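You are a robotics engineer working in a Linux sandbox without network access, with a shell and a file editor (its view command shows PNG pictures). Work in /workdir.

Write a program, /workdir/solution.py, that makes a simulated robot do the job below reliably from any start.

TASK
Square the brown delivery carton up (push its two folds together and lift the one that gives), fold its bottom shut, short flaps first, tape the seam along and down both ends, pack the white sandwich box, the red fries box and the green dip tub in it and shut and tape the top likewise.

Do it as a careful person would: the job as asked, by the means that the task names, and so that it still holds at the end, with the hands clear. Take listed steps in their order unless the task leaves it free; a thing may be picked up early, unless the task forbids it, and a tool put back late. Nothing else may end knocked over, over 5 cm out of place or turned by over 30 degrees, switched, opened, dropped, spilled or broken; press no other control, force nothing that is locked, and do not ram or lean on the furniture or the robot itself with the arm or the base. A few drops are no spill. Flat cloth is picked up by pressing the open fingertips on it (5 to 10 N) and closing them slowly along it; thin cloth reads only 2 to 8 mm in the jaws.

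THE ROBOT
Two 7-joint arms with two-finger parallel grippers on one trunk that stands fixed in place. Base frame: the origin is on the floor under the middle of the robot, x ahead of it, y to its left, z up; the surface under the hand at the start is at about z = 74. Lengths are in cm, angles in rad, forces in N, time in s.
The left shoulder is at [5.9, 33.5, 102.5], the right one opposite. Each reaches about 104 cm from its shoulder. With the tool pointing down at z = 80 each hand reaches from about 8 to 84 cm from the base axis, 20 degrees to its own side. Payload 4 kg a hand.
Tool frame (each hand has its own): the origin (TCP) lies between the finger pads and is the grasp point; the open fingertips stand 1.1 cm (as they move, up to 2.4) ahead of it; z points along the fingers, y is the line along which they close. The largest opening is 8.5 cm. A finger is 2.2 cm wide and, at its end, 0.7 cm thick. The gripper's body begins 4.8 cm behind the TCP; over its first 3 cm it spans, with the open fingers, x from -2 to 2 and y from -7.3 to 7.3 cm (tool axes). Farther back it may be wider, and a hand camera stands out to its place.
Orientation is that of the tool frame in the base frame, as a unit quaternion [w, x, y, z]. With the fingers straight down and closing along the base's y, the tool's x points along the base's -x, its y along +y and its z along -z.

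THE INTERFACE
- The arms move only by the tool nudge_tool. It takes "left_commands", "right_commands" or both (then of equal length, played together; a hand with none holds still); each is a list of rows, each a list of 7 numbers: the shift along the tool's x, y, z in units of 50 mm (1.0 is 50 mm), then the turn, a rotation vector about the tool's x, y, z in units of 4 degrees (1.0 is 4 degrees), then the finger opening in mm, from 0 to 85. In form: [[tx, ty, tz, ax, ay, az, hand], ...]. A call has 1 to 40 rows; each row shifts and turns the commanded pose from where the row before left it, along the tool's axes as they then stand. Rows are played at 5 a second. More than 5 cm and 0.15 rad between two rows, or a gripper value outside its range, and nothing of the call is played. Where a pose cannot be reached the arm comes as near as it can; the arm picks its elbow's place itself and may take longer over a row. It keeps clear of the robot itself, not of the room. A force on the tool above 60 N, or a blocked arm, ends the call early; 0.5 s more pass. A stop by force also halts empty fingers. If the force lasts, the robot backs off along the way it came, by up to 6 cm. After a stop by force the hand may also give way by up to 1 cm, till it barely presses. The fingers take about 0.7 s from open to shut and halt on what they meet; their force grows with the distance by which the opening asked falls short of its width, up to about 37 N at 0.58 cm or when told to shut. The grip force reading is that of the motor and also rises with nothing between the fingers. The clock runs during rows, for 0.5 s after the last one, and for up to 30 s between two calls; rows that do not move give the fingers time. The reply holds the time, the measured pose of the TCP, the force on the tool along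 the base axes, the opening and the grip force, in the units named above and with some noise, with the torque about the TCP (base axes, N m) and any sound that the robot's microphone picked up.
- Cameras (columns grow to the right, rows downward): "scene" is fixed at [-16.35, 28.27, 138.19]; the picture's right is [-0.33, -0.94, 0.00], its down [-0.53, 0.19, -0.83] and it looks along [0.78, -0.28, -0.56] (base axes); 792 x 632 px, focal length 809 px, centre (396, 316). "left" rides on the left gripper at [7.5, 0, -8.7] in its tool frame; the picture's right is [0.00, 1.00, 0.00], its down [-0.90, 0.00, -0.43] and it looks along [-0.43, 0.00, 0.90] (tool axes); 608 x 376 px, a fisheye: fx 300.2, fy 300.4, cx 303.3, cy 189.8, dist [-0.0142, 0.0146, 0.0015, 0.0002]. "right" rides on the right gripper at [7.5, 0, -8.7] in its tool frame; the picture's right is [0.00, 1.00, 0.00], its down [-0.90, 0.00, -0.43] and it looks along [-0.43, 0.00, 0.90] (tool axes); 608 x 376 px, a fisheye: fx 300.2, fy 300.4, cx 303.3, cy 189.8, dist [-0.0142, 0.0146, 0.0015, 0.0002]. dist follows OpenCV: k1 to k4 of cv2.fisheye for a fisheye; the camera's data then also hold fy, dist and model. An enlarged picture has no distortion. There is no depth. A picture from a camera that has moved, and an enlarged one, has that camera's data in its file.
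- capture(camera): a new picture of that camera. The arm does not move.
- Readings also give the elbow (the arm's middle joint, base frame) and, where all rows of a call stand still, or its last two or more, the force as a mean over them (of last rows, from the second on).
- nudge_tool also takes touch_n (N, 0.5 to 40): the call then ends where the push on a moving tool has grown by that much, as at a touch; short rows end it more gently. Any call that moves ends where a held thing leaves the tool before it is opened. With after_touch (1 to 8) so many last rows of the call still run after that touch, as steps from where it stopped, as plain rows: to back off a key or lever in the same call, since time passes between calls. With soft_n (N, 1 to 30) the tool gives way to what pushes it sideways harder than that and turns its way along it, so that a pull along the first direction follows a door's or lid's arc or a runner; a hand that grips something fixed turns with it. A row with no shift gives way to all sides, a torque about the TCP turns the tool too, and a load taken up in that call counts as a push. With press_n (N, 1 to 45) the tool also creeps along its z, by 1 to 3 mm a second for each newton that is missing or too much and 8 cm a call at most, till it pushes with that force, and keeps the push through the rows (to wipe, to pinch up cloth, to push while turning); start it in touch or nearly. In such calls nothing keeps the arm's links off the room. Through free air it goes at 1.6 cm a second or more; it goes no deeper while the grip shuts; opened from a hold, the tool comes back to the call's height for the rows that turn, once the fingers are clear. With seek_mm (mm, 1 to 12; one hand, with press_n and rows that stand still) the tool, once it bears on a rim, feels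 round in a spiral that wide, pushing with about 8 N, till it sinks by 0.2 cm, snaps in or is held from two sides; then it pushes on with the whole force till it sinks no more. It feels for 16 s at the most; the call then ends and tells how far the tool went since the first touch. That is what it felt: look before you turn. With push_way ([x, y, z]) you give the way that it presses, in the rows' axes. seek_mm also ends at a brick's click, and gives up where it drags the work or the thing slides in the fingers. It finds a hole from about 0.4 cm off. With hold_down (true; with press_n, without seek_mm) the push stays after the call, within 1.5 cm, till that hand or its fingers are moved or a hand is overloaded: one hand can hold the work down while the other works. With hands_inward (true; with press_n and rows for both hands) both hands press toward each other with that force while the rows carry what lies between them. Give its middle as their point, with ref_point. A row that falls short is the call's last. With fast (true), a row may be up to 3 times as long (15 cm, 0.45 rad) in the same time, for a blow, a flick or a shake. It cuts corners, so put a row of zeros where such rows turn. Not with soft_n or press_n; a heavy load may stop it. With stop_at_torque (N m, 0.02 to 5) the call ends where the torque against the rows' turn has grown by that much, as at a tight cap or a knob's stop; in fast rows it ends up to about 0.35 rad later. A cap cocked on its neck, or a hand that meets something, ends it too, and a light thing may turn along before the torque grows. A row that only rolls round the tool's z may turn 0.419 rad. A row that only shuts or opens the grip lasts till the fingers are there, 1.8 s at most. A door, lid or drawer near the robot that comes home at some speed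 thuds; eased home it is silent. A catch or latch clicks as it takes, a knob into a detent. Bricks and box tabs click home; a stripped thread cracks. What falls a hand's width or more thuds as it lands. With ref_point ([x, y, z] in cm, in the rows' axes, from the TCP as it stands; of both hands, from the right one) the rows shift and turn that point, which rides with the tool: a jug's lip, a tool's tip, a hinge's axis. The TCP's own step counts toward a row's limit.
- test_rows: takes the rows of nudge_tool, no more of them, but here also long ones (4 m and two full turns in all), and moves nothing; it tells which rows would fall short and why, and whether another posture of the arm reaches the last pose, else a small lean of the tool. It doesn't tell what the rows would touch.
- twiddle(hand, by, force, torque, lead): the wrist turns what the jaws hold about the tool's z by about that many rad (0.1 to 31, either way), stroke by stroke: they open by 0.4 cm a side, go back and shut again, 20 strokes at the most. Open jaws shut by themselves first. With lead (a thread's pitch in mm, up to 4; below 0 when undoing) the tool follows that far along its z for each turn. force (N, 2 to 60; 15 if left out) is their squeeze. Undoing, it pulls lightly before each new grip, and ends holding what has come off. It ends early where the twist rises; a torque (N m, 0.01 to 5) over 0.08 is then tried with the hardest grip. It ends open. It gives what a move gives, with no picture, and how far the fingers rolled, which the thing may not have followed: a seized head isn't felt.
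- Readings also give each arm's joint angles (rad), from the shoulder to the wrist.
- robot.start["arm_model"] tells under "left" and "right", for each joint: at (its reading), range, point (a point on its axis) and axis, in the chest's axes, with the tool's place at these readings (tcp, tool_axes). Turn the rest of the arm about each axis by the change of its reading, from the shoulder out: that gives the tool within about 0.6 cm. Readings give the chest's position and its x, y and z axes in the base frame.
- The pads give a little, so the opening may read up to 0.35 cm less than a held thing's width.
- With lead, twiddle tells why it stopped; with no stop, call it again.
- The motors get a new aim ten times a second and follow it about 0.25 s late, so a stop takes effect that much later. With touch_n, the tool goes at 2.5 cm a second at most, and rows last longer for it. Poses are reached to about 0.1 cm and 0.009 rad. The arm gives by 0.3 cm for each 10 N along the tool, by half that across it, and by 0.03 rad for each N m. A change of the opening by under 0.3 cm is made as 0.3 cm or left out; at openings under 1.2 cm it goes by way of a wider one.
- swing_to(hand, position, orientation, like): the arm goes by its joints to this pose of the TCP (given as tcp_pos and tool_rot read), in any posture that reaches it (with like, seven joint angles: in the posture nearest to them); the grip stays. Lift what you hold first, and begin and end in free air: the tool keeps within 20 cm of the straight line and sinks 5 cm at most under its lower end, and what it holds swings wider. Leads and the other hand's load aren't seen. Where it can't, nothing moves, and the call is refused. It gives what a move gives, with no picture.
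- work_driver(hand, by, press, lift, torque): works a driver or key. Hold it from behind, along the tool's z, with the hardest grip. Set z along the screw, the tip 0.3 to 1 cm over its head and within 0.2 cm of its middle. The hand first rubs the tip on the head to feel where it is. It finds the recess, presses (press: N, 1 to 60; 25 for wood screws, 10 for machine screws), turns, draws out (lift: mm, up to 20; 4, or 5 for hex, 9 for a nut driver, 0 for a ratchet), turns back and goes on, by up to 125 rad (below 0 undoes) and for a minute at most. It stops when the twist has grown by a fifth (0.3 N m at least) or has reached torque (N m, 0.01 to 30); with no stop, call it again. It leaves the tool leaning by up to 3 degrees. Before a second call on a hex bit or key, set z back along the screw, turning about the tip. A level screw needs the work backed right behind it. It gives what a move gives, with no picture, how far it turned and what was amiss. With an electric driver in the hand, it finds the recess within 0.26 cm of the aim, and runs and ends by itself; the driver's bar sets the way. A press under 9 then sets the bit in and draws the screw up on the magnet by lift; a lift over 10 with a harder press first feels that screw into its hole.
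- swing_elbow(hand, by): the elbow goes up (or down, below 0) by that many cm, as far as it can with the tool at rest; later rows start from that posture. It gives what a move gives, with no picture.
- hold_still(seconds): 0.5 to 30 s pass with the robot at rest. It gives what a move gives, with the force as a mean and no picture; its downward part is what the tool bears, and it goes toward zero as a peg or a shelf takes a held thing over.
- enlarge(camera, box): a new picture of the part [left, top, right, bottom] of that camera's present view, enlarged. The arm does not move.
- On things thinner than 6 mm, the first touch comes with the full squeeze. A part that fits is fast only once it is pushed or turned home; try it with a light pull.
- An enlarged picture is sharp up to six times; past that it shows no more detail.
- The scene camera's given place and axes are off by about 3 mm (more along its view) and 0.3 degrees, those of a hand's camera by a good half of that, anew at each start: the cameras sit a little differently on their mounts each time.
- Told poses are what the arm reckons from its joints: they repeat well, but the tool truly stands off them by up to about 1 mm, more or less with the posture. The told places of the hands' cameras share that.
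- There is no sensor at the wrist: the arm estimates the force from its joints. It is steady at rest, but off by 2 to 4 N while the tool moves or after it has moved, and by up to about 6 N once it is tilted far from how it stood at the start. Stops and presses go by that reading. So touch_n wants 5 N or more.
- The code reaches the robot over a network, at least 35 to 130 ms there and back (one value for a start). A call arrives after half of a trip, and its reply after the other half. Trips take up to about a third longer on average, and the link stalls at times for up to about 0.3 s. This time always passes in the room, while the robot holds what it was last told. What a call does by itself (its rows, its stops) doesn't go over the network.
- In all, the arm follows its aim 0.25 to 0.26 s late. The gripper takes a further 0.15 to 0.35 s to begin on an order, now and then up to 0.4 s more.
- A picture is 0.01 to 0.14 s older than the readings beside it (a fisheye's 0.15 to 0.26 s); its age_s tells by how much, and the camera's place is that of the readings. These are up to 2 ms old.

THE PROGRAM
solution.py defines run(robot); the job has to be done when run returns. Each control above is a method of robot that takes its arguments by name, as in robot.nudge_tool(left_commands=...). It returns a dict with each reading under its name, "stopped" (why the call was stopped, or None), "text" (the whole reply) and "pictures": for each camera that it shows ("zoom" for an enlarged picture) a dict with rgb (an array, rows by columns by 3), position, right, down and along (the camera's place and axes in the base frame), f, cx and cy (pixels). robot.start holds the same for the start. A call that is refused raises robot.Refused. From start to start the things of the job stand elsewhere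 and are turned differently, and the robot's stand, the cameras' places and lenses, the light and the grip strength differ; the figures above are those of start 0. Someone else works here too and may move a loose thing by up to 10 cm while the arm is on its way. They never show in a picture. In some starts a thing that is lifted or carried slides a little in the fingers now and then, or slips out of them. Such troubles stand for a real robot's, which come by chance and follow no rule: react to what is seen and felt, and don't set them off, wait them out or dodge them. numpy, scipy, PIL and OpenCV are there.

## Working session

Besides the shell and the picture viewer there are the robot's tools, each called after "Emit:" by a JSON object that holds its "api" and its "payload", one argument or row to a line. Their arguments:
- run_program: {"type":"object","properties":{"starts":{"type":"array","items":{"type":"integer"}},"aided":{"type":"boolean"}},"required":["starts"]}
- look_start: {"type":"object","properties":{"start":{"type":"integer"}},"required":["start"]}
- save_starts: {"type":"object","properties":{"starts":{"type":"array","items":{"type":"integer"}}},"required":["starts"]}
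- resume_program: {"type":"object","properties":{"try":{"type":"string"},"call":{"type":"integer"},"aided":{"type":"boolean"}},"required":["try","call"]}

Start 0 reads:
time_s: 0.0
left_tcp_pos: [46.46, 28.16, 105.25]
left_tool_rot: [0.0, 0.001, 1.0, 0.0]
left_ft_force: [0.0, 0.0, 0.0]
left_moment: [0.0, 0.0, 0.0]
left_width: 8.53
left_finger_force: 0.1
left_joint angles: [-0.257, 0.283, -0.499, 1.543, 0.138, 1.351, 2.889]
left_elbow: [16.89, 36.5, 143.0]
right_tcp_pos: [51.85, -16.29, 101.98]
right_tool_rot: [0.0, 0.0, 1.0, 0.0]
right_ft_force: [0.0, 0.0, 0.0]
right_moment: [0.0, 0.0, 0.0]
right_width: 8.53
right_finger_force: 0.0
right_joint angles: [-0.054, 0.538, -0.682, 1.344, 0.335, 1.374, 2.519]
right_elbow: [27.11, -34.78, 138.81]
chest position: [0.0, -0.0, 102.49]
chest axes: [[1.0, -0.0002, 0.0], [0.0002, 1.0, 0.0], [0.0, 0.0, 1.0]]
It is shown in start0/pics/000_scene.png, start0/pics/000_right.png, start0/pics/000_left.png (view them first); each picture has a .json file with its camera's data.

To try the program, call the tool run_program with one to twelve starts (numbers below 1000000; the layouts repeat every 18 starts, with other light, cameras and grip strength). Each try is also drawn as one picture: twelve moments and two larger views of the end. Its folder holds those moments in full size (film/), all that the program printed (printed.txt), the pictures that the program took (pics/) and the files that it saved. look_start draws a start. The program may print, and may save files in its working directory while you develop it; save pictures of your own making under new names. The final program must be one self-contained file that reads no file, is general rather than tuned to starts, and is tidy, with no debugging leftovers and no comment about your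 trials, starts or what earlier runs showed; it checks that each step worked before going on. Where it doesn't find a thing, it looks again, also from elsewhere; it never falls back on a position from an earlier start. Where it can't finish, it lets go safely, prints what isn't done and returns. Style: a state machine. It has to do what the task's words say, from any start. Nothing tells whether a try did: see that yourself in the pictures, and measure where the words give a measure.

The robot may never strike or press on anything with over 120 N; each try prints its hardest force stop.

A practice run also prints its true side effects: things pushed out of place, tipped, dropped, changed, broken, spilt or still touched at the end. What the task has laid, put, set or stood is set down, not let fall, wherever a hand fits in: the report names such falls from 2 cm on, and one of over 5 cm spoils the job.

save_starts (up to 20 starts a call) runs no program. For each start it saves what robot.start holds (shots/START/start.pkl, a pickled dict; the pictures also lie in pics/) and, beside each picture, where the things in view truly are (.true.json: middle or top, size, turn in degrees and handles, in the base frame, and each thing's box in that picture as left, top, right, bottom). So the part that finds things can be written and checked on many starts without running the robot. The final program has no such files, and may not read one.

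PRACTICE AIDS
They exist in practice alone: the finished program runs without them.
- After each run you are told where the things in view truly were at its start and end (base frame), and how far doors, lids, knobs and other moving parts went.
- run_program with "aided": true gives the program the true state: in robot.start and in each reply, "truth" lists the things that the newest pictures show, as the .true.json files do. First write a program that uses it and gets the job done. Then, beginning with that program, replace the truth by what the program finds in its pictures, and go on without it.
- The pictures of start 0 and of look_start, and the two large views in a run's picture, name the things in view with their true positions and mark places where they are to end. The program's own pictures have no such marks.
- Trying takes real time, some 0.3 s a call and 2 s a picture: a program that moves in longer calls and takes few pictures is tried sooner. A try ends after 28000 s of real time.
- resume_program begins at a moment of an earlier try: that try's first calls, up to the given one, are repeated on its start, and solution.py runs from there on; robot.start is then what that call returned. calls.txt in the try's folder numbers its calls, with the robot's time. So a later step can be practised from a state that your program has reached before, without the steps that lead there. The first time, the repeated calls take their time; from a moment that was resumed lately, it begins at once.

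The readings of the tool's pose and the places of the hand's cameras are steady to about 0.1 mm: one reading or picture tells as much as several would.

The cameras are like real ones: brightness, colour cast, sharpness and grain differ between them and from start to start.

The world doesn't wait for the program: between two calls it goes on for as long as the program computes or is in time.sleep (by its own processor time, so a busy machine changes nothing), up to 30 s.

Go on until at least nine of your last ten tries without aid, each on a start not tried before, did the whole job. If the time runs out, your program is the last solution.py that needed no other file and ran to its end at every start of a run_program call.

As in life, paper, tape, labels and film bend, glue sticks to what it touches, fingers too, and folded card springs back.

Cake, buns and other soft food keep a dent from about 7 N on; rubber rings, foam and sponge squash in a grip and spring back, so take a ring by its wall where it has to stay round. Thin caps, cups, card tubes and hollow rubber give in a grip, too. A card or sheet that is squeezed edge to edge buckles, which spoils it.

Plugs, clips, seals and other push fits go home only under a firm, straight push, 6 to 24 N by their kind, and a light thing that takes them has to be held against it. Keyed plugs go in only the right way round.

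```bash
cd /workdir; ls -laR . | head -50; for f in start0/pics/*.json; do echo $f; cat $f; echo; done; nproc; free -g; python3 -V; pip list 2>/dev/null
```

```text
.:
total 16
drwxr-xr-x  4 agent agent 4096 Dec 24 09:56 .
drwxr-xr-x 22 root  root  4096 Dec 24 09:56 ..
drwxr-xr-x  2 agent agent 4096 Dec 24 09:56 pics
drwxr-xr-x  3 agent agent 4096 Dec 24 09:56 start0

./pics:
total 8
drwxr-xr-x 2 agent agent 4096 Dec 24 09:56 .
drwxr-xr-x 4 agent agent 4096 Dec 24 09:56 ..

./start0:
total 12
drwxr-xr-x 3 agent agent 4096 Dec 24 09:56 .
drwxr-xr-x 4 agent agent 4096 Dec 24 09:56 ..
drwxr-xr-x 2 agent agent 4096 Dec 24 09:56 pics

./start0/pics:
total 1332
drwxr-xr-x 2 agent agent   4096 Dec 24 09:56 .
drwxr-xr-x 3 agent agent   4096 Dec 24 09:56 ..
-rw-r--r-- 1 agent agent    268 Jan  1  1970 000_left.json
-rw-r--r-- 1 agent agent 324169 Jan  1  1970 000_left.png
-rw-r--r-- 1 agent agent    271 Jan  1  1970 000_right.json
-rw-r--r-- 1 agent agent 372852 Jan  1  1970 000_right.png
-rw-r--r-- 1 agent agent    197 Jan  1  1970 000_scene.json
-rw-r--r-- 1 agent agent 637122 Jan  1  1970 000_scene.png
start0/pics/000_left.json
{"position": [38.98, 28.22, 114.0], "right": [0.0024, 1.0, 0.0001], "down": [0.9021, -0.0022, 0.4316], "along": [0.4315, -0.001, -0.9021], "f": 300.2, "cx": 303.3, "cy": 189.8, "fy": 300.4, "dist": [-0.0142, 0.0146, 0.0015, 0.0002], "model": "fisheye", "age_s": 0.205}
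start0/pics/000_right.json
{"position": [44.41, -16.26, 110.66], "right": [0.001, 1.0, -0.0003], "down": [0.9022, -0.0008, 0.4312], "along": [0.4312, -0.0007, -0.9022], "f": 300.2, "cx": 303.3, "cy": 189.8, "fy": 300.4, "dist": [-0.0142, 0.0146, 0.0015, 0.0002], "model": "fisheye", "age_s": 0.201}
start0/pics/000_scene.json
{"position": [-16.35, 28.27, 138.19], "right": [-0.3341, -0.9425, 0.0], "down": [-0.5316, 0.1884, -0.8258], "along": [0.7784, -0.2759, -0.564], "f": 808.6, "cx": 396.0, "cy": 316.0, "age_s": 0.102}
2
               total        used        free      shared  buff/cache   available
Mem:               3           0           3           0           0           3
Swap:              0           0           0
Python 3.13.15
```

View /workdir/start0/pics/000_scene.png

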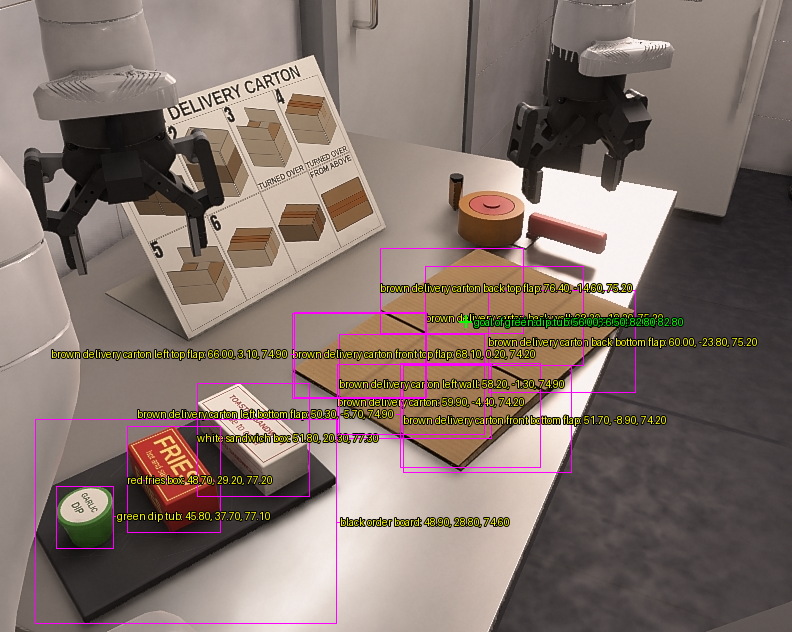

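View /workdir/start0/pics/000_right.png

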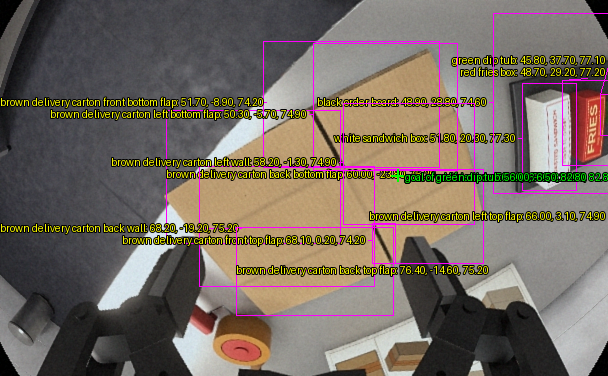

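View /workdir/start0/pics/000_left.png

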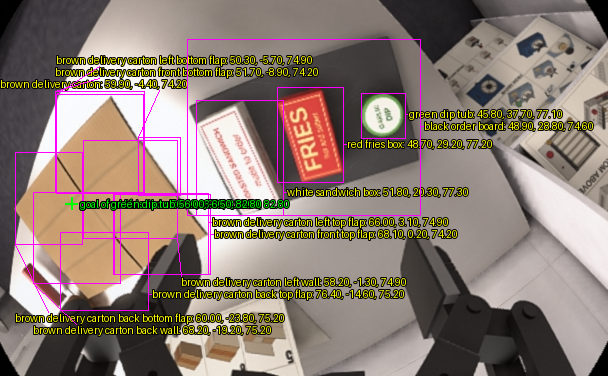

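Emit:
{"api": "save_starts", "payload": {
  "starts": [0,1,2,3,4,5,6,7,8,9,10,11,12,13,14,15,16,17]
}}

```text
shots/0: start.pkl, pics/000_scene.true.json, pics/000_right.true.json, pics/000_left.true.json
shots/1: start.pkl, pics/000_scene.true.json, pics/000_right.true.json, pics/000_left.true.json
shots/2: start.pkl, pics/000_scene.true.json, pics/000_right.true.json, pics/000_left.true.json
shots/3: start.pkl, pics/000_scene.true.json, pics/000_right.true.json, pics/000_left.true.json
shots/4: start.pkl, pics/000_scene.true.json, pics/000_right.true.json, pics/000_left.true.json
shots/5: start.pkl, pics/000_scene.true.json, pics/000_right.true.json, pics/000_left.true.json
shots/6: start.pkl, pics/000_scene.true.json, pics/000_right.true.json, pics/000_left.true.json
shots/7: start.pkl, pics/000_scene.true.json, pics/000_right.true.json, pics/000_left.true.json
shots/8: start.pkl, pics/000_scene.true.json, pics/000_right.true.json, pics/000_left.true.json
shots/9: start.pkl, pics/000_scene.true.json, pics/000_right.true.json, pics/000_left.true.json
shots/10: start.pkl, pics/000_scene.true.json, pics/000_right.true.json, pics/000_left.true.json
shots/11: start.pkl, pics/000_scene.true.json, pics/000_right.true.json, pics/000_left.true.json
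shots/12: start.pkl, pics/000_scene.true.json, pics/000_right.true.json, pics/000_left.true.json
shots/13: start.pkl, pics/000_scene.true.json, pics/000_right.true.json, pics/000_left.true.json
shots/14: start.pkl, pics/000_scene.true.json, pics/000_right.true.json, pics/000_left.true.json
shots/15: start.pkl, pics/000_scene.true.json, pics/000_right.true.json, pics/000_left.true.json
shots/16: start.pkl, pics/000_scene.true.json, pics/000_right.true.json, pics/000_left.true.json
shots/17: start.pkl, pics/000_scene.true.json, pics/000_right.true.json, pics/000_left.true.json
```

```bash
cd /workdir; ls -R shots/0; for f in shots/0/pics/*scene.true.json; do echo $f; python3 -c "
import json,sys
d=json.load(open('$f'))
if isinstance(d,list):
  for x in d: print(x)
else: print(json.dumps(d,indent=0))
"; done; python3 -c "
import pickle
d=pickle.load(open('shots/0/start.pkl','rb'))
for k,v in d.items():
    if k=='pictures':
        for c,p in v.items(): print(c,{a:(b.shape if a=='rgb' else b) for a,b in p.items()})
    else: print(k,v)
import numpy, scipy, cv2, PIL
print(numpy.__version__, scipy.__version__, cv2.__version__, PIL.__version__)
"; python3 -c "import matplotlib" ; which gcc g++; python3 -c "import mujoco"
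```

```text
shots/0:
pics
start.pkl

shots/0/pics:
000_left.json
000_left.png
000_left.true.json
000_right.json
000_right.png
000_right.true.json
000_scene.json
000_scene.png
000_scene.true.json
shots/0/pics/000_scene.true.json
{
"time_s": 0.0,
"things": [
{
"name": "brown delivery carton",
"centre": [
59.9,
-4.4,
74.2
],
"size": [
24.0,
10.1,
0.4
],
"yaw": -61.0,
"tilt": 0,
"foot_top_z": [
74.0,
74.3
],
"box": [
337,
364,
491,
438
]
},
{
"name": "white sandwich box",
"centre": [
51.8,
20.3,
77.3
],
"size": [
13.5,
5.6,
4.3
],
"yaw": -159.0,
"tilt": 0,
"foot_top_z": [
75.2,
79.5
],
"box": [
197,
383,
309,
496
]
},
{
"name": "brown delivery carton inside",
"top": [
56.0,
-6.5,
82.8
],
"size": [
22.8,
15.8
],
"yaw": -61.0
},
{
"name": "red fries box",
"centre": [
48.7,
29.2,
77.2
],
"size": [
10.5,
5.4,
4.0
],
"yaw": -164.0,
"tilt": 0,
"foot_top_z": [
75.2,
79.2
],
"box": [
127,
426,
220,
532
]
},
{
"name": "green dip tub",
"centre": [
45.8,
37.7,
77.1
],
"size": [
5.2,
5.2,
3.8
],
"yaw": -161.0,
"tilt": 0,
"foot_top_z": [
75.2,
79.0
],
"box": [
56,
486,
113,
548
]
},
{
"name": "brown delivery carton front bottom flap",
"centre": [
51.7,
-8.9,
74.2
],
"handles": [
[
46.8,
-7.2,
74.2
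]
],
"moves": "turns",
"axis": [
-0.49,
0.87,
0.0
],
"pivot": [
55.5,
-6.8,
74.2
],
"now": 0.0,
"shut_open": [
90.0,
0.0
],
"box": [
403,
365,
571,
472
]
},
{
"name": "brown delivery carton back bottom flap",
"centre": [
60.0,
-23.8,
75.2
],
"handles": [
[
58.9,
-28.9,
75.2
]
],
"moves": "turns",
"axis": [
0.49,
-0.87,
0.0
],
"pivot": [
63.8,
-21.7,
75.2
],
"now": 0.0,
"shut_open": [
90.0,
0.0
],
"box": [
488,
290,
635,
392
]
},
{
"name": "brown delivery carton left bottom flap",
"centre": [
50.3,
-5.7,
74.9
],
"handles": [
[
48.6,
-9.8,
75.0
]
],
"moves": "turns",
"axis": [
0.49,
-0.87,
0.03
],
"pivot": [
54.1,
-3.6,
74.9
],
"now": 0.0,
"shut_open": [
90.0,
0.0
],
"box": [
400,
363,
540,
467
]
},
{
"name": "black order board",
"centre": [
48.9,
28.8,
74.6
],
"size": [
18.0,
28.0,
1.2
],
"yaw": -161.0,
"tilt": 0,
"foot_top_z": [
74.0,
75.2
],
"box": [
35,
419,
336,
623
]
},
{
"name": "brown delivery carton back wall",
"centre": [
68.2,
-19.2,
75.2
],
"moves": "turns",
"axis": [
-0.87,
-0.49,
0.0
],
"pivot": [
74.0,
-29.7,
75.0
],
"now": 178.0,
"shut_open": [
90.0,
0.0
],
"box": [
425,
266,
583,
365
]
},
{
"name": "brown delivery carton left wall",
"centre": [
58.2,
-1.3,
74.9
],
"moves": "turns",
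"axis": [
-0.87,
-0.49,
0.0
],
"pivot": [
62.3,
-8.7,
75.0
],
"now": 2.0,
"shut_open": [
90.0,
0.0
],
"box": [
339,
334,
484,
434
]
},
{
"name": "brown delivery carton front top flap",
"centre": [
68.1,
0.2,
74.2
],
"handles": [
[
71.1,
1.9,
74.2
]
],
"moves": "turns",
"axis": [
0.49,
-0.87,
0.0
],
"pivot": [
64.3,
-1.9,
74.2
],
"now": 0.0,
"shut_open": [
90.0,
0.0
],
"box": [
292,
313,
425,
398
]
},
{
"name": "brown delivery carton left top flap",
"centre": [
66.0,
3.1,
74.9
],
"handles": [
[
69.0,
4.8,
74.9
]
],
"moves": "turns",
"axis": [
-0.49,
0.87,
-0.03
],
"pivot": [
62.2,
1.0,
74.9
],
"now": 0.0,
"shut_open": [
90.0,
0.0
],
"box": [
294,
312,
426,
397
]
},
{
"name": "brown delivery carton back top flap",
"centre": [
76.4,
-14.6,
75.2
],
"handles": [
[
79.4,
-12.9,
75.2
]
],
"moves": "turns",
"axis": [
-0.49,
0.87,
0.0
],
"pivot": [
72.6,
-16.7,
75.2
],
"now": 0.0,
"shut_open": [
90.0,
0.0
],
"box": [
380,
248,
523,
333
]
}
]
}
stopped None
text time_s: 0.0
left_tcp_pos: [46.46, 28.16, 105.25]
left_tool_rot: [0.0, 0.001, 1.0, 0.0]
left_ft_force: [0.0, 0.0, 0.0]
left_moment: [0.0, 0.0, 0.0]
left_width: 8.53
left_finger_force: 0.1
left_joint angles: [-0.257, 0.283, -0.499, 1.543, 0.138, 1.351, 2.889]
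left_elbow: [16.89, 36.5, 143.0]
right_tcp_pos: [51.85, -16.29, 101.98]
right_tool_rot: [0.0, 0.0, 1.0, 0.0]
right_ft_force: [0.0, 0.0, 0.0]
right_moment: [0.0, 0.0, 0.0]
right_width: 8.53
right_finger_force: 0.0
right_joint angles: [-0.054, 0.538, -0.682, 1.344, 0.335, 1.374, 2.519]
right_elbow: [27.11, -34.78, 138.81]
chest position: [0.0, -0.0, 102.49]
chest axes: [[1.0, -0.0002, 0.0], [0.0002, 1.0, 0.0], [0.0, 0.0, 1.0]]
time_s 0.0
left_tcp_pos [46.46, 28.16, 105.25]
left_tool_rot [0.0, 0.001, 1.0, 0.0]
left_ft_force [0.0, 0.0, 0.0]
left_moment [0.0, 0.0, 0.0]
left_width 8.53
left_finger_force 0.1
left_joint angles [-0.257, 0.283, -0.499, 1.543, 0.138, 1.351, 2.889]
left_elbow [16.89, 36.5, 143.0]
right_tcp_pos [51.85, -16.29, 101.98]
right_tool_rot [0.0, 0.0, 1.0, 0.0]
right_ft_force [0.0, 0.0, 0.0]
right_moment [0.0, 0.0, 0.0]
right_width 8.53
right_finger_force 0.0
right_joint angles [-0.054, 0.538, -0.682, 1.344, 0.335, 1.374, 2.519]
right_elbow [27.11, -34.78, 138.81]
chest position [0.0, -0.0, 102.49]
chest axes [[1.0, -0.0002, 0.0], [0.0002, 1.0, 0.0], [0.0, 0.0, 1.0]]
scene {'position': array([-16.35,  28.27, 138.19]), 'right': array([-0.3341, -0.9425,  0.    ]), 'down': array([-0.5316,  0.1884, -0.8258]), 'along': array([ 0.7784, -0.2759, -0.564 ]), 'f': 808.6, 'cx': 396.0, 'cy': 316.0, 'age_s': 0.102, 'rgb': (632, 792, 3)}
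right {'position': array([ 44.41, -16.26, 110.66]), 'right': array([ 1.e-03,  1.e+00, -3.e-04]), 'down': array([ 9.022e-01, -8.000e-04,  4.312e-01]), 'along': array([ 4.312e-01, -7.000e-04, -9.022e-01]), 'f': 300.2, 'cx': 303.3, 'cy': 189.8, 'fy': 300.4, 'dist': array([-0.0142,  0.0146,  0.0015,  0.0002]), 'model': 'fisheye', 'age_s': 0.201, 'rgb': (376, 608, 3)}
left {'position': array([ 38.98,  28.22, 114.  ]), 'right': array([2.4e-03, 1.0e+00, 1.0e-04]), 'down': array([ 0.9021, -0.0022,  0.4316]), 'along': array([ 0.4315, -0.001 , -0.9021]), 'f': 300.2, 'cx': 303.3, 'cy': 189.8, 'fy': 300.4, 'dist': array([-0.0142,  0.0146,  0.0015,  0.0002]), 'model': 'fisheye', 'age_s': 0.205, 'rgb': (376, 608, 3)}
arm_model {'left': {'at': [-0.25744, 0.28222, -0.49829, 1.54322, 0.13771, 1.35036, 2.88887], 'range': [[-3.05433, 3.05433], [-2.19911, 2.19911], [-3.05433, 3.05433], [0.03491, 2.53073], [-3.05433, 3.05433], [-2.04204, 2.04204], [-3.05433, 3.05433]], 'point': [[6.0, 33.0, -12.84], [5.86, 33.52, 0.0], [11.37, 35.63, 20.21], [16.89, 36.5, 40.5], [36.44, 30.77, 36.04], [46.44, 28.16, 33.73], [46.45, 28.15, 16.98]], 'axis': [[0.0, 0.0, -1.0], [-0.2546, 0.967, 0.0], [0.2693, 0.0709, 0.9605], [0.2203, 0.9663, -0.1331], [0.9446, -0.2454, -0.218], [0.2516, 0.9678, 0.0008], [0.0009, 0.0006, -1.0]], 'slides': [False, False, False, False, False, False, False], 'tcp': [46.46, 28.16, 2.78], 'tool_axes': [[-1.0, 0.0016, -0.0009], [0.0016, 1.0, 0.0006], [0.0009, 0.0006, -1.0]]}, 'right': {'at': [-0.05411, 0.53756, -0.68173, 1.34478, 0.33528, 1.37427, 2.51886], 'range': [[-3.05433, 3.05433], [-2.19911, 2.19911], [-3.05433, 3.05433], [0.03491, 2.53073], [-3.05433, 3.05433], [-2.04204, 2.04204], [-3.05433, 3.05433]], 'point': [[6.0, -33.0, -12.84], [5.97, -33.54, 0.0], [16.69, -34.76, 18.07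], [27.13, -34.83, 36.35], [43.42, -22.39, 32.49], [51.85, -16.32, 30.43], [51.85, -16.31, 13.68]], 'axis': [[0.0, 0.0, 1.0], [0.0541, 0.9985, 0.0], [-0.5113, 0.0277, -0.859], [-0.4985, 0.8046, 0.3227], [-0.7969, -0.5718, 0.1949], [-0.583, 0.8125, 0.0], [-0.0003, -0.0002, 1.0]], 'slides': [False, False, False, False, False, False, False], 'tcp': [51.85, -16.3, -0.52], 'tool_axes': [[-1.0, 0.0002, -0.0003], [0.0002, 1.0, 0.0002], [0.0003, 0.0002, -1.0]]}}
2.3.5 1.16.1 4.12.0 12.3.0Traceback (most recent call last):
  File "<string>", line 1, in <module>
    import matplotlib
ModuleNotFoundError: No module named 'matplotlib'
which: no gcc in (/usr/local/sbin:/usr/local/bin:/usr/sbin:/usr/bin:/sbin:/bin)
which: no g++ in (/usr/local/sbin:/usr/local/bin:/usr/sbin:/usr/bin:/sbin:/bin)
```

View /workdir/shots/0/pics/000_scene.png

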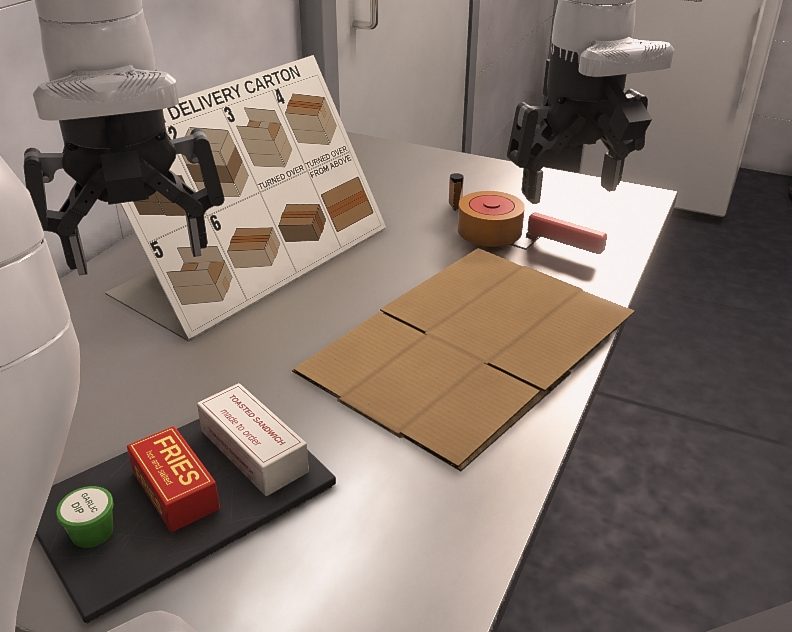

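```bash
cd /workdir; mkdir -p tmp; python3 -c "
from PIL import Image, ImageDraw
for g in range(3):
    W=Image.new('RGB',(660*3,526*2))
    for i in range(6):
        s=g*6+i
        im=Image.open(f'shots/{s}/pics/000_scene.png').resize((660,526),Image.LANCZOS)
        ImageDraw.Draw(im).text((5,5),str(s),fill=(255,255,0),font_size=30)
        W.paste(im,(660*(i%3),526*(i//3)))
    W.save(f'tmp/all{g}.png')
"
python3 -c "
import json,pickle
for s in range(18):
    print('--',s)
    seen={}
    for c in ['scene','left','right']:
        for t in json.load(open(f'shots/{s}/pics/000_{c}.true.json'))['things']:
            seen.setdefault(t['name'],t)
    for n,t in seen.items():
        if 'flap' in n or 'wall' in n: continue
        print('  ',n,t.get('centre',t.get('top')),t.get('size'),t.get('yaw'))
    d=pickle.load(open(f'shots/{s}/start.pkl','rb'))
    print('  ',d['left_tcp_pos'],d['right_tcp_pos'],d['chest position'],d['pictures']['scene']['position'])
"
```

```text
-- 0
   brown delivery carton [59.9, -4.4, 74.2] [24.0, 10.1, 0.4] -61.0
   white sandwich box [51.8, 20.3, 77.3] [13.5, 5.6, 4.3] -159.0
   brown delivery carton inside [56.0, -6.5, 82.8] [22.8, 15.8] -61.0
   red fries box [48.7, 29.2, 77.2] [10.5, 5.4, 4.0] -164.0
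   green dip tub [45.8, 37.7, 77.1] [5.2, 5.2, 3.8] -161.0
   black order board [48.9, 28.8, 74.6] [18.0, 28.0, 1.2] -161.0
   [46.46, 28.16, 105.25] [51.85, -16.29, 101.98] [0.0, -0.0, 102.49] [-16.35  28.27 138.19]
-- 1
   brown delivery carton [62.9, -20.1, 74.2] [24.0, 10.1, 0.4] -99.0
   white sandwich box [80.8, 1.9, 77.3] [13.5, 5.6, 4.3] 180.0
   brown delivery carton inside [58.5, -19.4, 82.8] [22.8, 15.8] -99.0
   red fries box [81.2, 11.3, 77.2] [10.5, 5.4, 4.0] 175.0
   green dip tub [81.6, 20.3, 77.1] [5.2, 5.2, 3.8] 178.0
   [51.81, 16.47, 101.97] [48.37, -24.73, 103.19] [0.01, -0.0, 102.47] [ 33.44 -92.74 184.02]
-- 2
   brown delivery carton [62.6, -1.9, 74.2] [24.0, 10.1, 0.4] -48.0
   white sandwich box [60.5, 31.4, 77.3] [13.5, 5.6, 4.3] -74.0
   brown delivery carton inside [59.3, -4.9, 82.8] [22.8, 15.8] -48.0
   red fries box [51.3, 29.0, 77.2] [10.5, 5.4, 4.0] -79.0
   green dip tub [42.6, 26.7, 77.1] [5.2, 5.2, 3.8] -76.0
   black order board [51.8, 29.1, 74.6] [18.0, 28.0, 1.2] -76.0
   [54.41, 41.19, 101.59] [43.83, -13.93, 106.59] [-0.03, -0.0, 102.47] [  1.15  25.19 157.87]
-- 3
   brown delivery carton [60.7, 1.3, 74.2] [24.0, 10.1, 0.4] -44.0
   white sandwich box [46.4, 18.7, 77.3] [13.5, 5.6, 4.3] -130.0
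   brown delivery carton inside [57.6, -1.9, 82.8] [22.8, 15.8] -44.0
   red fries box [39.4, 25.1, 77.2] [10.5, 5.4, 4.0] -135.0
   green dip tub [32.7, 31.1, 77.1] [5.2, 5.2, 3.8] -132.0
   black order board [39.7, 24.7, 74.6] [18.0, 28.0, 1.2] -132.0
   [50.18, 37.59, 103.92] [45.29, -7.88, 104.51] [0.01, -0.01, 102.48] [ 77.57 -48.03 157.12]
-- 4
   brown delivery carton [60.8, -13.4, 74.2] [24.0, 10.1, 0.4] -45.0
   white sandwich box [53.7, 12.1, 77.3] [13.5, 5.6, 4.3] -58.0
   brown delivery carton inside [57.7, -16.6, 82.8] [22.8, 15.8] -45.0
   red fries box [45.5, 7.3, 77.2] [10.5, 5.4, 4.0] -63.0
   green dip tub [37.7, 2.8, 77.1] [5.2, 5.2, 3.8] -60.0
   black order board [45.9, 7.6, 74.6] [18.0, 28.0, 1.2] -60.0
   carton leaflet [93.0, 6.7, 87.3] [42.0, 19.3, 26.5] -45.0
   [53.43, 9.74, 98.25] [46.37, -28.39, 104.02] [-0.0, -0.01, 102.49] [ 83.39 -93.22 178.31]
-- 5
   brown delivery carton [60.3, -16.5, 74.2] [24.0, 10.1, 0.4] -33.0
   white sandwich box [47.6, 7.3, 77.3] [13.5, 5.6, 4.3] -112.0
   brown delivery carton inside [57.9, -20.3, 82.8] [22.8, 15.8] -33.0
   red fries box [38.9, 11.1, 77.2] [10.5, 5.4, 4.0] -117.0
   green dip tub [30.7, 14.7, 77.1] [5.2, 5.2, 3.8] -114.0
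   black order board [39.4, 10.9, 74.6] [18.0, 28.0, 1.2] -114.0
   [44.04, 13.19, 106.55] [49.63, -29.32, 102.28] [-0.01, 0.01, 102.47] [106.24 -63.25 144.81]
-- 6
   brown delivery carton [63.8, -10.7, 74.2] [24.0, 10.1, 0.4] -53.0
   white sandwich box [59.2, 18.8, 77.3] [13.5, 5.6, 4.3] -51.0
   brown delivery carton inside [60.3, -13.4, 82.8] [22.8, 15.8] -53.0
   red fries box [51.7, 13.0, 77.2] [10.5, 5.4, 4.0] -56.0
   green dip tub [44.5, 7.6, 77.1] [5.2, 5.2, 3.8] -53.0
   black order board [52.1, 13.4, 74.6] [18.0, 28.0, 1.2] -53.0
   [51.56, 17.09, 101.2] [48.6, -24.35, 103.86] [-0.01, 0.0, 102.46] [ 75.23 -73.89 151.94]
-- 7
   brown delivery carton [60.8, -15.5, 74.2] [24.0, 10.1, 0.4] -100.0
   white sandwich box [87.9, 13.3, 77.3] [13.5, 5.6, 4.3] -89.0
   brown delivery carton inside [56.4, -14.8, 82.8] [22.8, 15.8] -100.0
   red fries box [78.4, 13.5, 77.2] [10.5, 5.4, 4.0] -94.0
   green dip tub [69.4, 13.7, 77.1] [5.2, 5.2, 3.8] -91.0
   [51.14, 18.39, 99.08] [48.59, -24.42, 100.31] [-0.01, -0.01, 102.48] [ 40.   -82.99 146.45]
-- 8
   brown delivery carton [60.6, -10.1, 74.2] [24.0, 10.1, 0.4] -53.0
   white sandwich box [52.6, 12.3, 77.3] [13.5, 5.6, 4.3] -135.0
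   brown delivery carton inside [57.0, -12.8, 82.8] [22.8, 15.8] -53.0
   red fries box [46.1, 19.2, 77.2] [10.5, 5.4, 4.0] -140.0
   green dip tub [40.0, 25.8, 77.1] [5.2, 5.2, 3.8] -137.0
   black order board [46.5, 18.9, 74.6] [18.0, 28.0, 1.2] -137.0
   [48.07, 25.38, 104.22] [49.72, -21.86, 99.49] [-0.01, 0.01, 102.47] [ 92.05 -77.99 139.62]
-- 9
   brown delivery carton [67.9, -21.5, 74.2] [24.0, 10.1, 0.4] -101.0
   white sandwich box [75.4, 18.4, 77.3] [13.5, 5.6, 4.3] 15.0
   brown delivery carton inside [63.5, -20.7, 82.8] [22.8, 15.8] -101.0
   red fries box [77.5, 9.2, 77.2] [10.5, 5.4, 4.0] 10.0
   green dip tub [79.6, 0.4, 77.1] [5.2, 5.2, 3.8] 13.0
   [44.62, 60.57, 103.03] [47.04, -27.26, 108.31] [0.01, -0.0, 102.48] [ 38.04  60.02 178.35]
-- 10
   brown delivery carton [61.5, -12.9, 74.2] [24.0, 10.1, 0.4] -55.0
   white sandwich box [58.1, 19.7, 77.3] [13.5, 5.6, 4.3] -103.0
   brown delivery carton inside [57.8, -15.5, 82.8] [22.8, 15.8] -55.0
   red fries box [48.9, 22.1, 77.2] [10.5, 5.4, 4.0] -108.0
   green dip tub [40.2, 24.4, 77.1] [5.2, 5.2, 3.8] -105.0
   black order board [49.4, 22.0, 74.6] [18.0, 28.0, 1.2] -105.0
   [43.55, 14.74, 107.56] [40.78, -21.39, 108.78] [0.01, -0.01, 102.49] [  60.89 -110.5   219.11]
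-- 11
   brown delivery carton [64.5, -12.7, 74.2] [24.0, 10.1, 0.4] -57.0
   white sandwich box [45.7, 17.7, 77.3] [13.5, 5.6, 4.3] 111.0
   brown delivery carton inside [60.7, -15.2, 82.8] [22.8, 15.8] -57.0
   red fries box [54.7, 20.8, 77.2] [10.5, 5.4, 4.0] 106.0
   green dip tub [63.2, 23.7, 77.1] [5.2, 5.2, 3.8] 109.0
   black order board [54.2, 20.6, 74.6] [18.0, 28.0, 1.2] 109.0
   [51.32, 17.88, 103.64] [49.36, -22.77, 105.36] [0.02, -0.02, 102.49] [ 98.58 -60.42 151.75]
-- 12
   brown delivery carton [58.5, -17.5, 74.2] [24.0, 10.1, 0.4] -90.0
   white sandwich box [61.9, 16.9, 77.3] [13.5, 5.6, 4.3] 70.0
   brown delivery carton inside [54.0, -17.5, 82.8] [22.8, 15.8] -90.0
   red fries box [70.8, 13.4, 77.2] [10.5, 5.4, 4.0] 65.0
   green dip tub [79.1, 10.1, 77.1] [5.2, 5.2, 3.8] 68.0
   black order board [70.3, 13.6, 74.6] [18.0, 28.0, 1.2] 68.0
   [49.99, 21.29, 101.01] [45.44, -29.84, 102.62] [0.01, 0.02, 102.48] [ 48.47 -82.94 142.67]
-- 13
   brown delivery carton [60.8, -13.4, 74.2] [24.0, 10.1, 0.4] -45.0
   white sandwich box [51.3, 15.2, 77.3] [13.5, 5.6, 4.3] -43.0
   brown delivery carton inside [57.7, -16.6, 82.8] [22.8, 15.8] -45.0
   red fries box [44.5, 8.5, 77.2] [10.5, 5.4, 4.0] -48.0
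   green dip tub [38.2, 2.1, 77.1] [5.2, 5.2, 3.8] -45.0
   black order board [44.9, 8.8, 74.6] [18.0, 28.0, 1.2] -45.0
   [51.98, 15.86, 103.04] [52.83, -33.89, 99.57] [0.01, -0.02, 102.48] [ 91.08 -60.88 154.79]
-- 14
   brown delivery carton [63.5, -22.5, 74.2] [24.0, 10.1, 0.4] -90.0
   white sandwich box [79.0, 22.5, 77.3] [13.5, 5.6, 4.3] 2.0
   brown delivery carton inside [59.0, -22.5, 82.8] [22.8, 15.8] -90.0
   red fries box [79.0, 13.0, 77.2] [10.5, 5.4, 4.0] -3.0
   green dip tub [79.0, 4.0, 77.1] [5.2, 5.2, 3.8] 0.0
   red tape gun [67.5, -64.0, 76.9] [30.7, 12.5, 5.8] 0.0
   black order board [79.0, 13.5, 74.6] [18.0, 28.0, 1.2] 0.0
   [51.08, 18.65, 105.04] [55.17, -38.43, 102.26] [-0.02, -0.01, 102.48] [ -8.66  78.1  212.7 ]
-- 15
   brown delivery carton [68.5, -17.5, 74.2] [24.0, 10.1, 0.4] -90.0
   white sandwich box [83.1, 7.1, 77.3] [13.5, 5.6, 4.3] -122.0
   brown delivery carton inside [64.0, -17.5, 82.8] [22.8, 15.8] -90.0
   red fries box [75.3, 12.5, 77.2] [10.5, 5.4, 4.0] -127.0
   green dip tub [67.9, 17.6, 77.1] [5.2, 5.2, 3.8] -124.0
   black order board [75.7, 12.2, 74.6] [18.0, 28.0, 1.2] -124.0
   [51.79, 16.51, 100.47] [48.42, -24.73, 107.79] [-0.01, 0.01, 102.48] [ 38.45 -74.23 146.79]
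-- 16
   brown delivery carton [60.8, -13.4, 74.2] [24.0, 10.1, 0.4] -45.0
   white sandwich box [44.3, 0.5, 77.3] [13.5, 5.6, 4.3] -137.0
   brown delivery carton inside [57.7, -16.6, 82.8] [22.8, 15.8] -45.0
   red fries box [38.1, 7.7, 77.2] [10.5, 5.4, 4.0] -142.0
   green dip tub [32.2, 14.4, 77.1] [5.2, 5.2, 3.8] -139.0
   black order board [38.4, 7.3, 74.6] [18.0, 28.0, 1.2] -139.0
   [51.78, 16.41, 103.22] [46.64, -27.94, 102.45] [0.02, -0.0, 102.48] [ -2.74  14.85 154.74]
-- 17
   brown delivery carton [61.0, -14.7, 74.2] [24.0, 10.1, 0.4] -46.0
   white sandwich box [38.7, 21.7, 77.3] [13.5, 5.6, 4.3] 42.0
   brown delivery carton inside [57.8, -17.7, 82.8] [22.8, 15.8] -46.0
   red fries box [44.8, 14.4, 77.2] [10.5, 5.4, 4.0] 37.0
   green dip tub [50.5, 7.5, 77.1] [5.2, 5.2, 3.8] 40.0
   black order board [44.4, 14.8, 74.6] [18.0, 28.0, 1.2] 40.0
   [53.14, 11.41, 100.79] [48.63, -24.35, 101.48] [-0.01, -0.01, 102.5] [ 94.51 -65.41 147.22]
```

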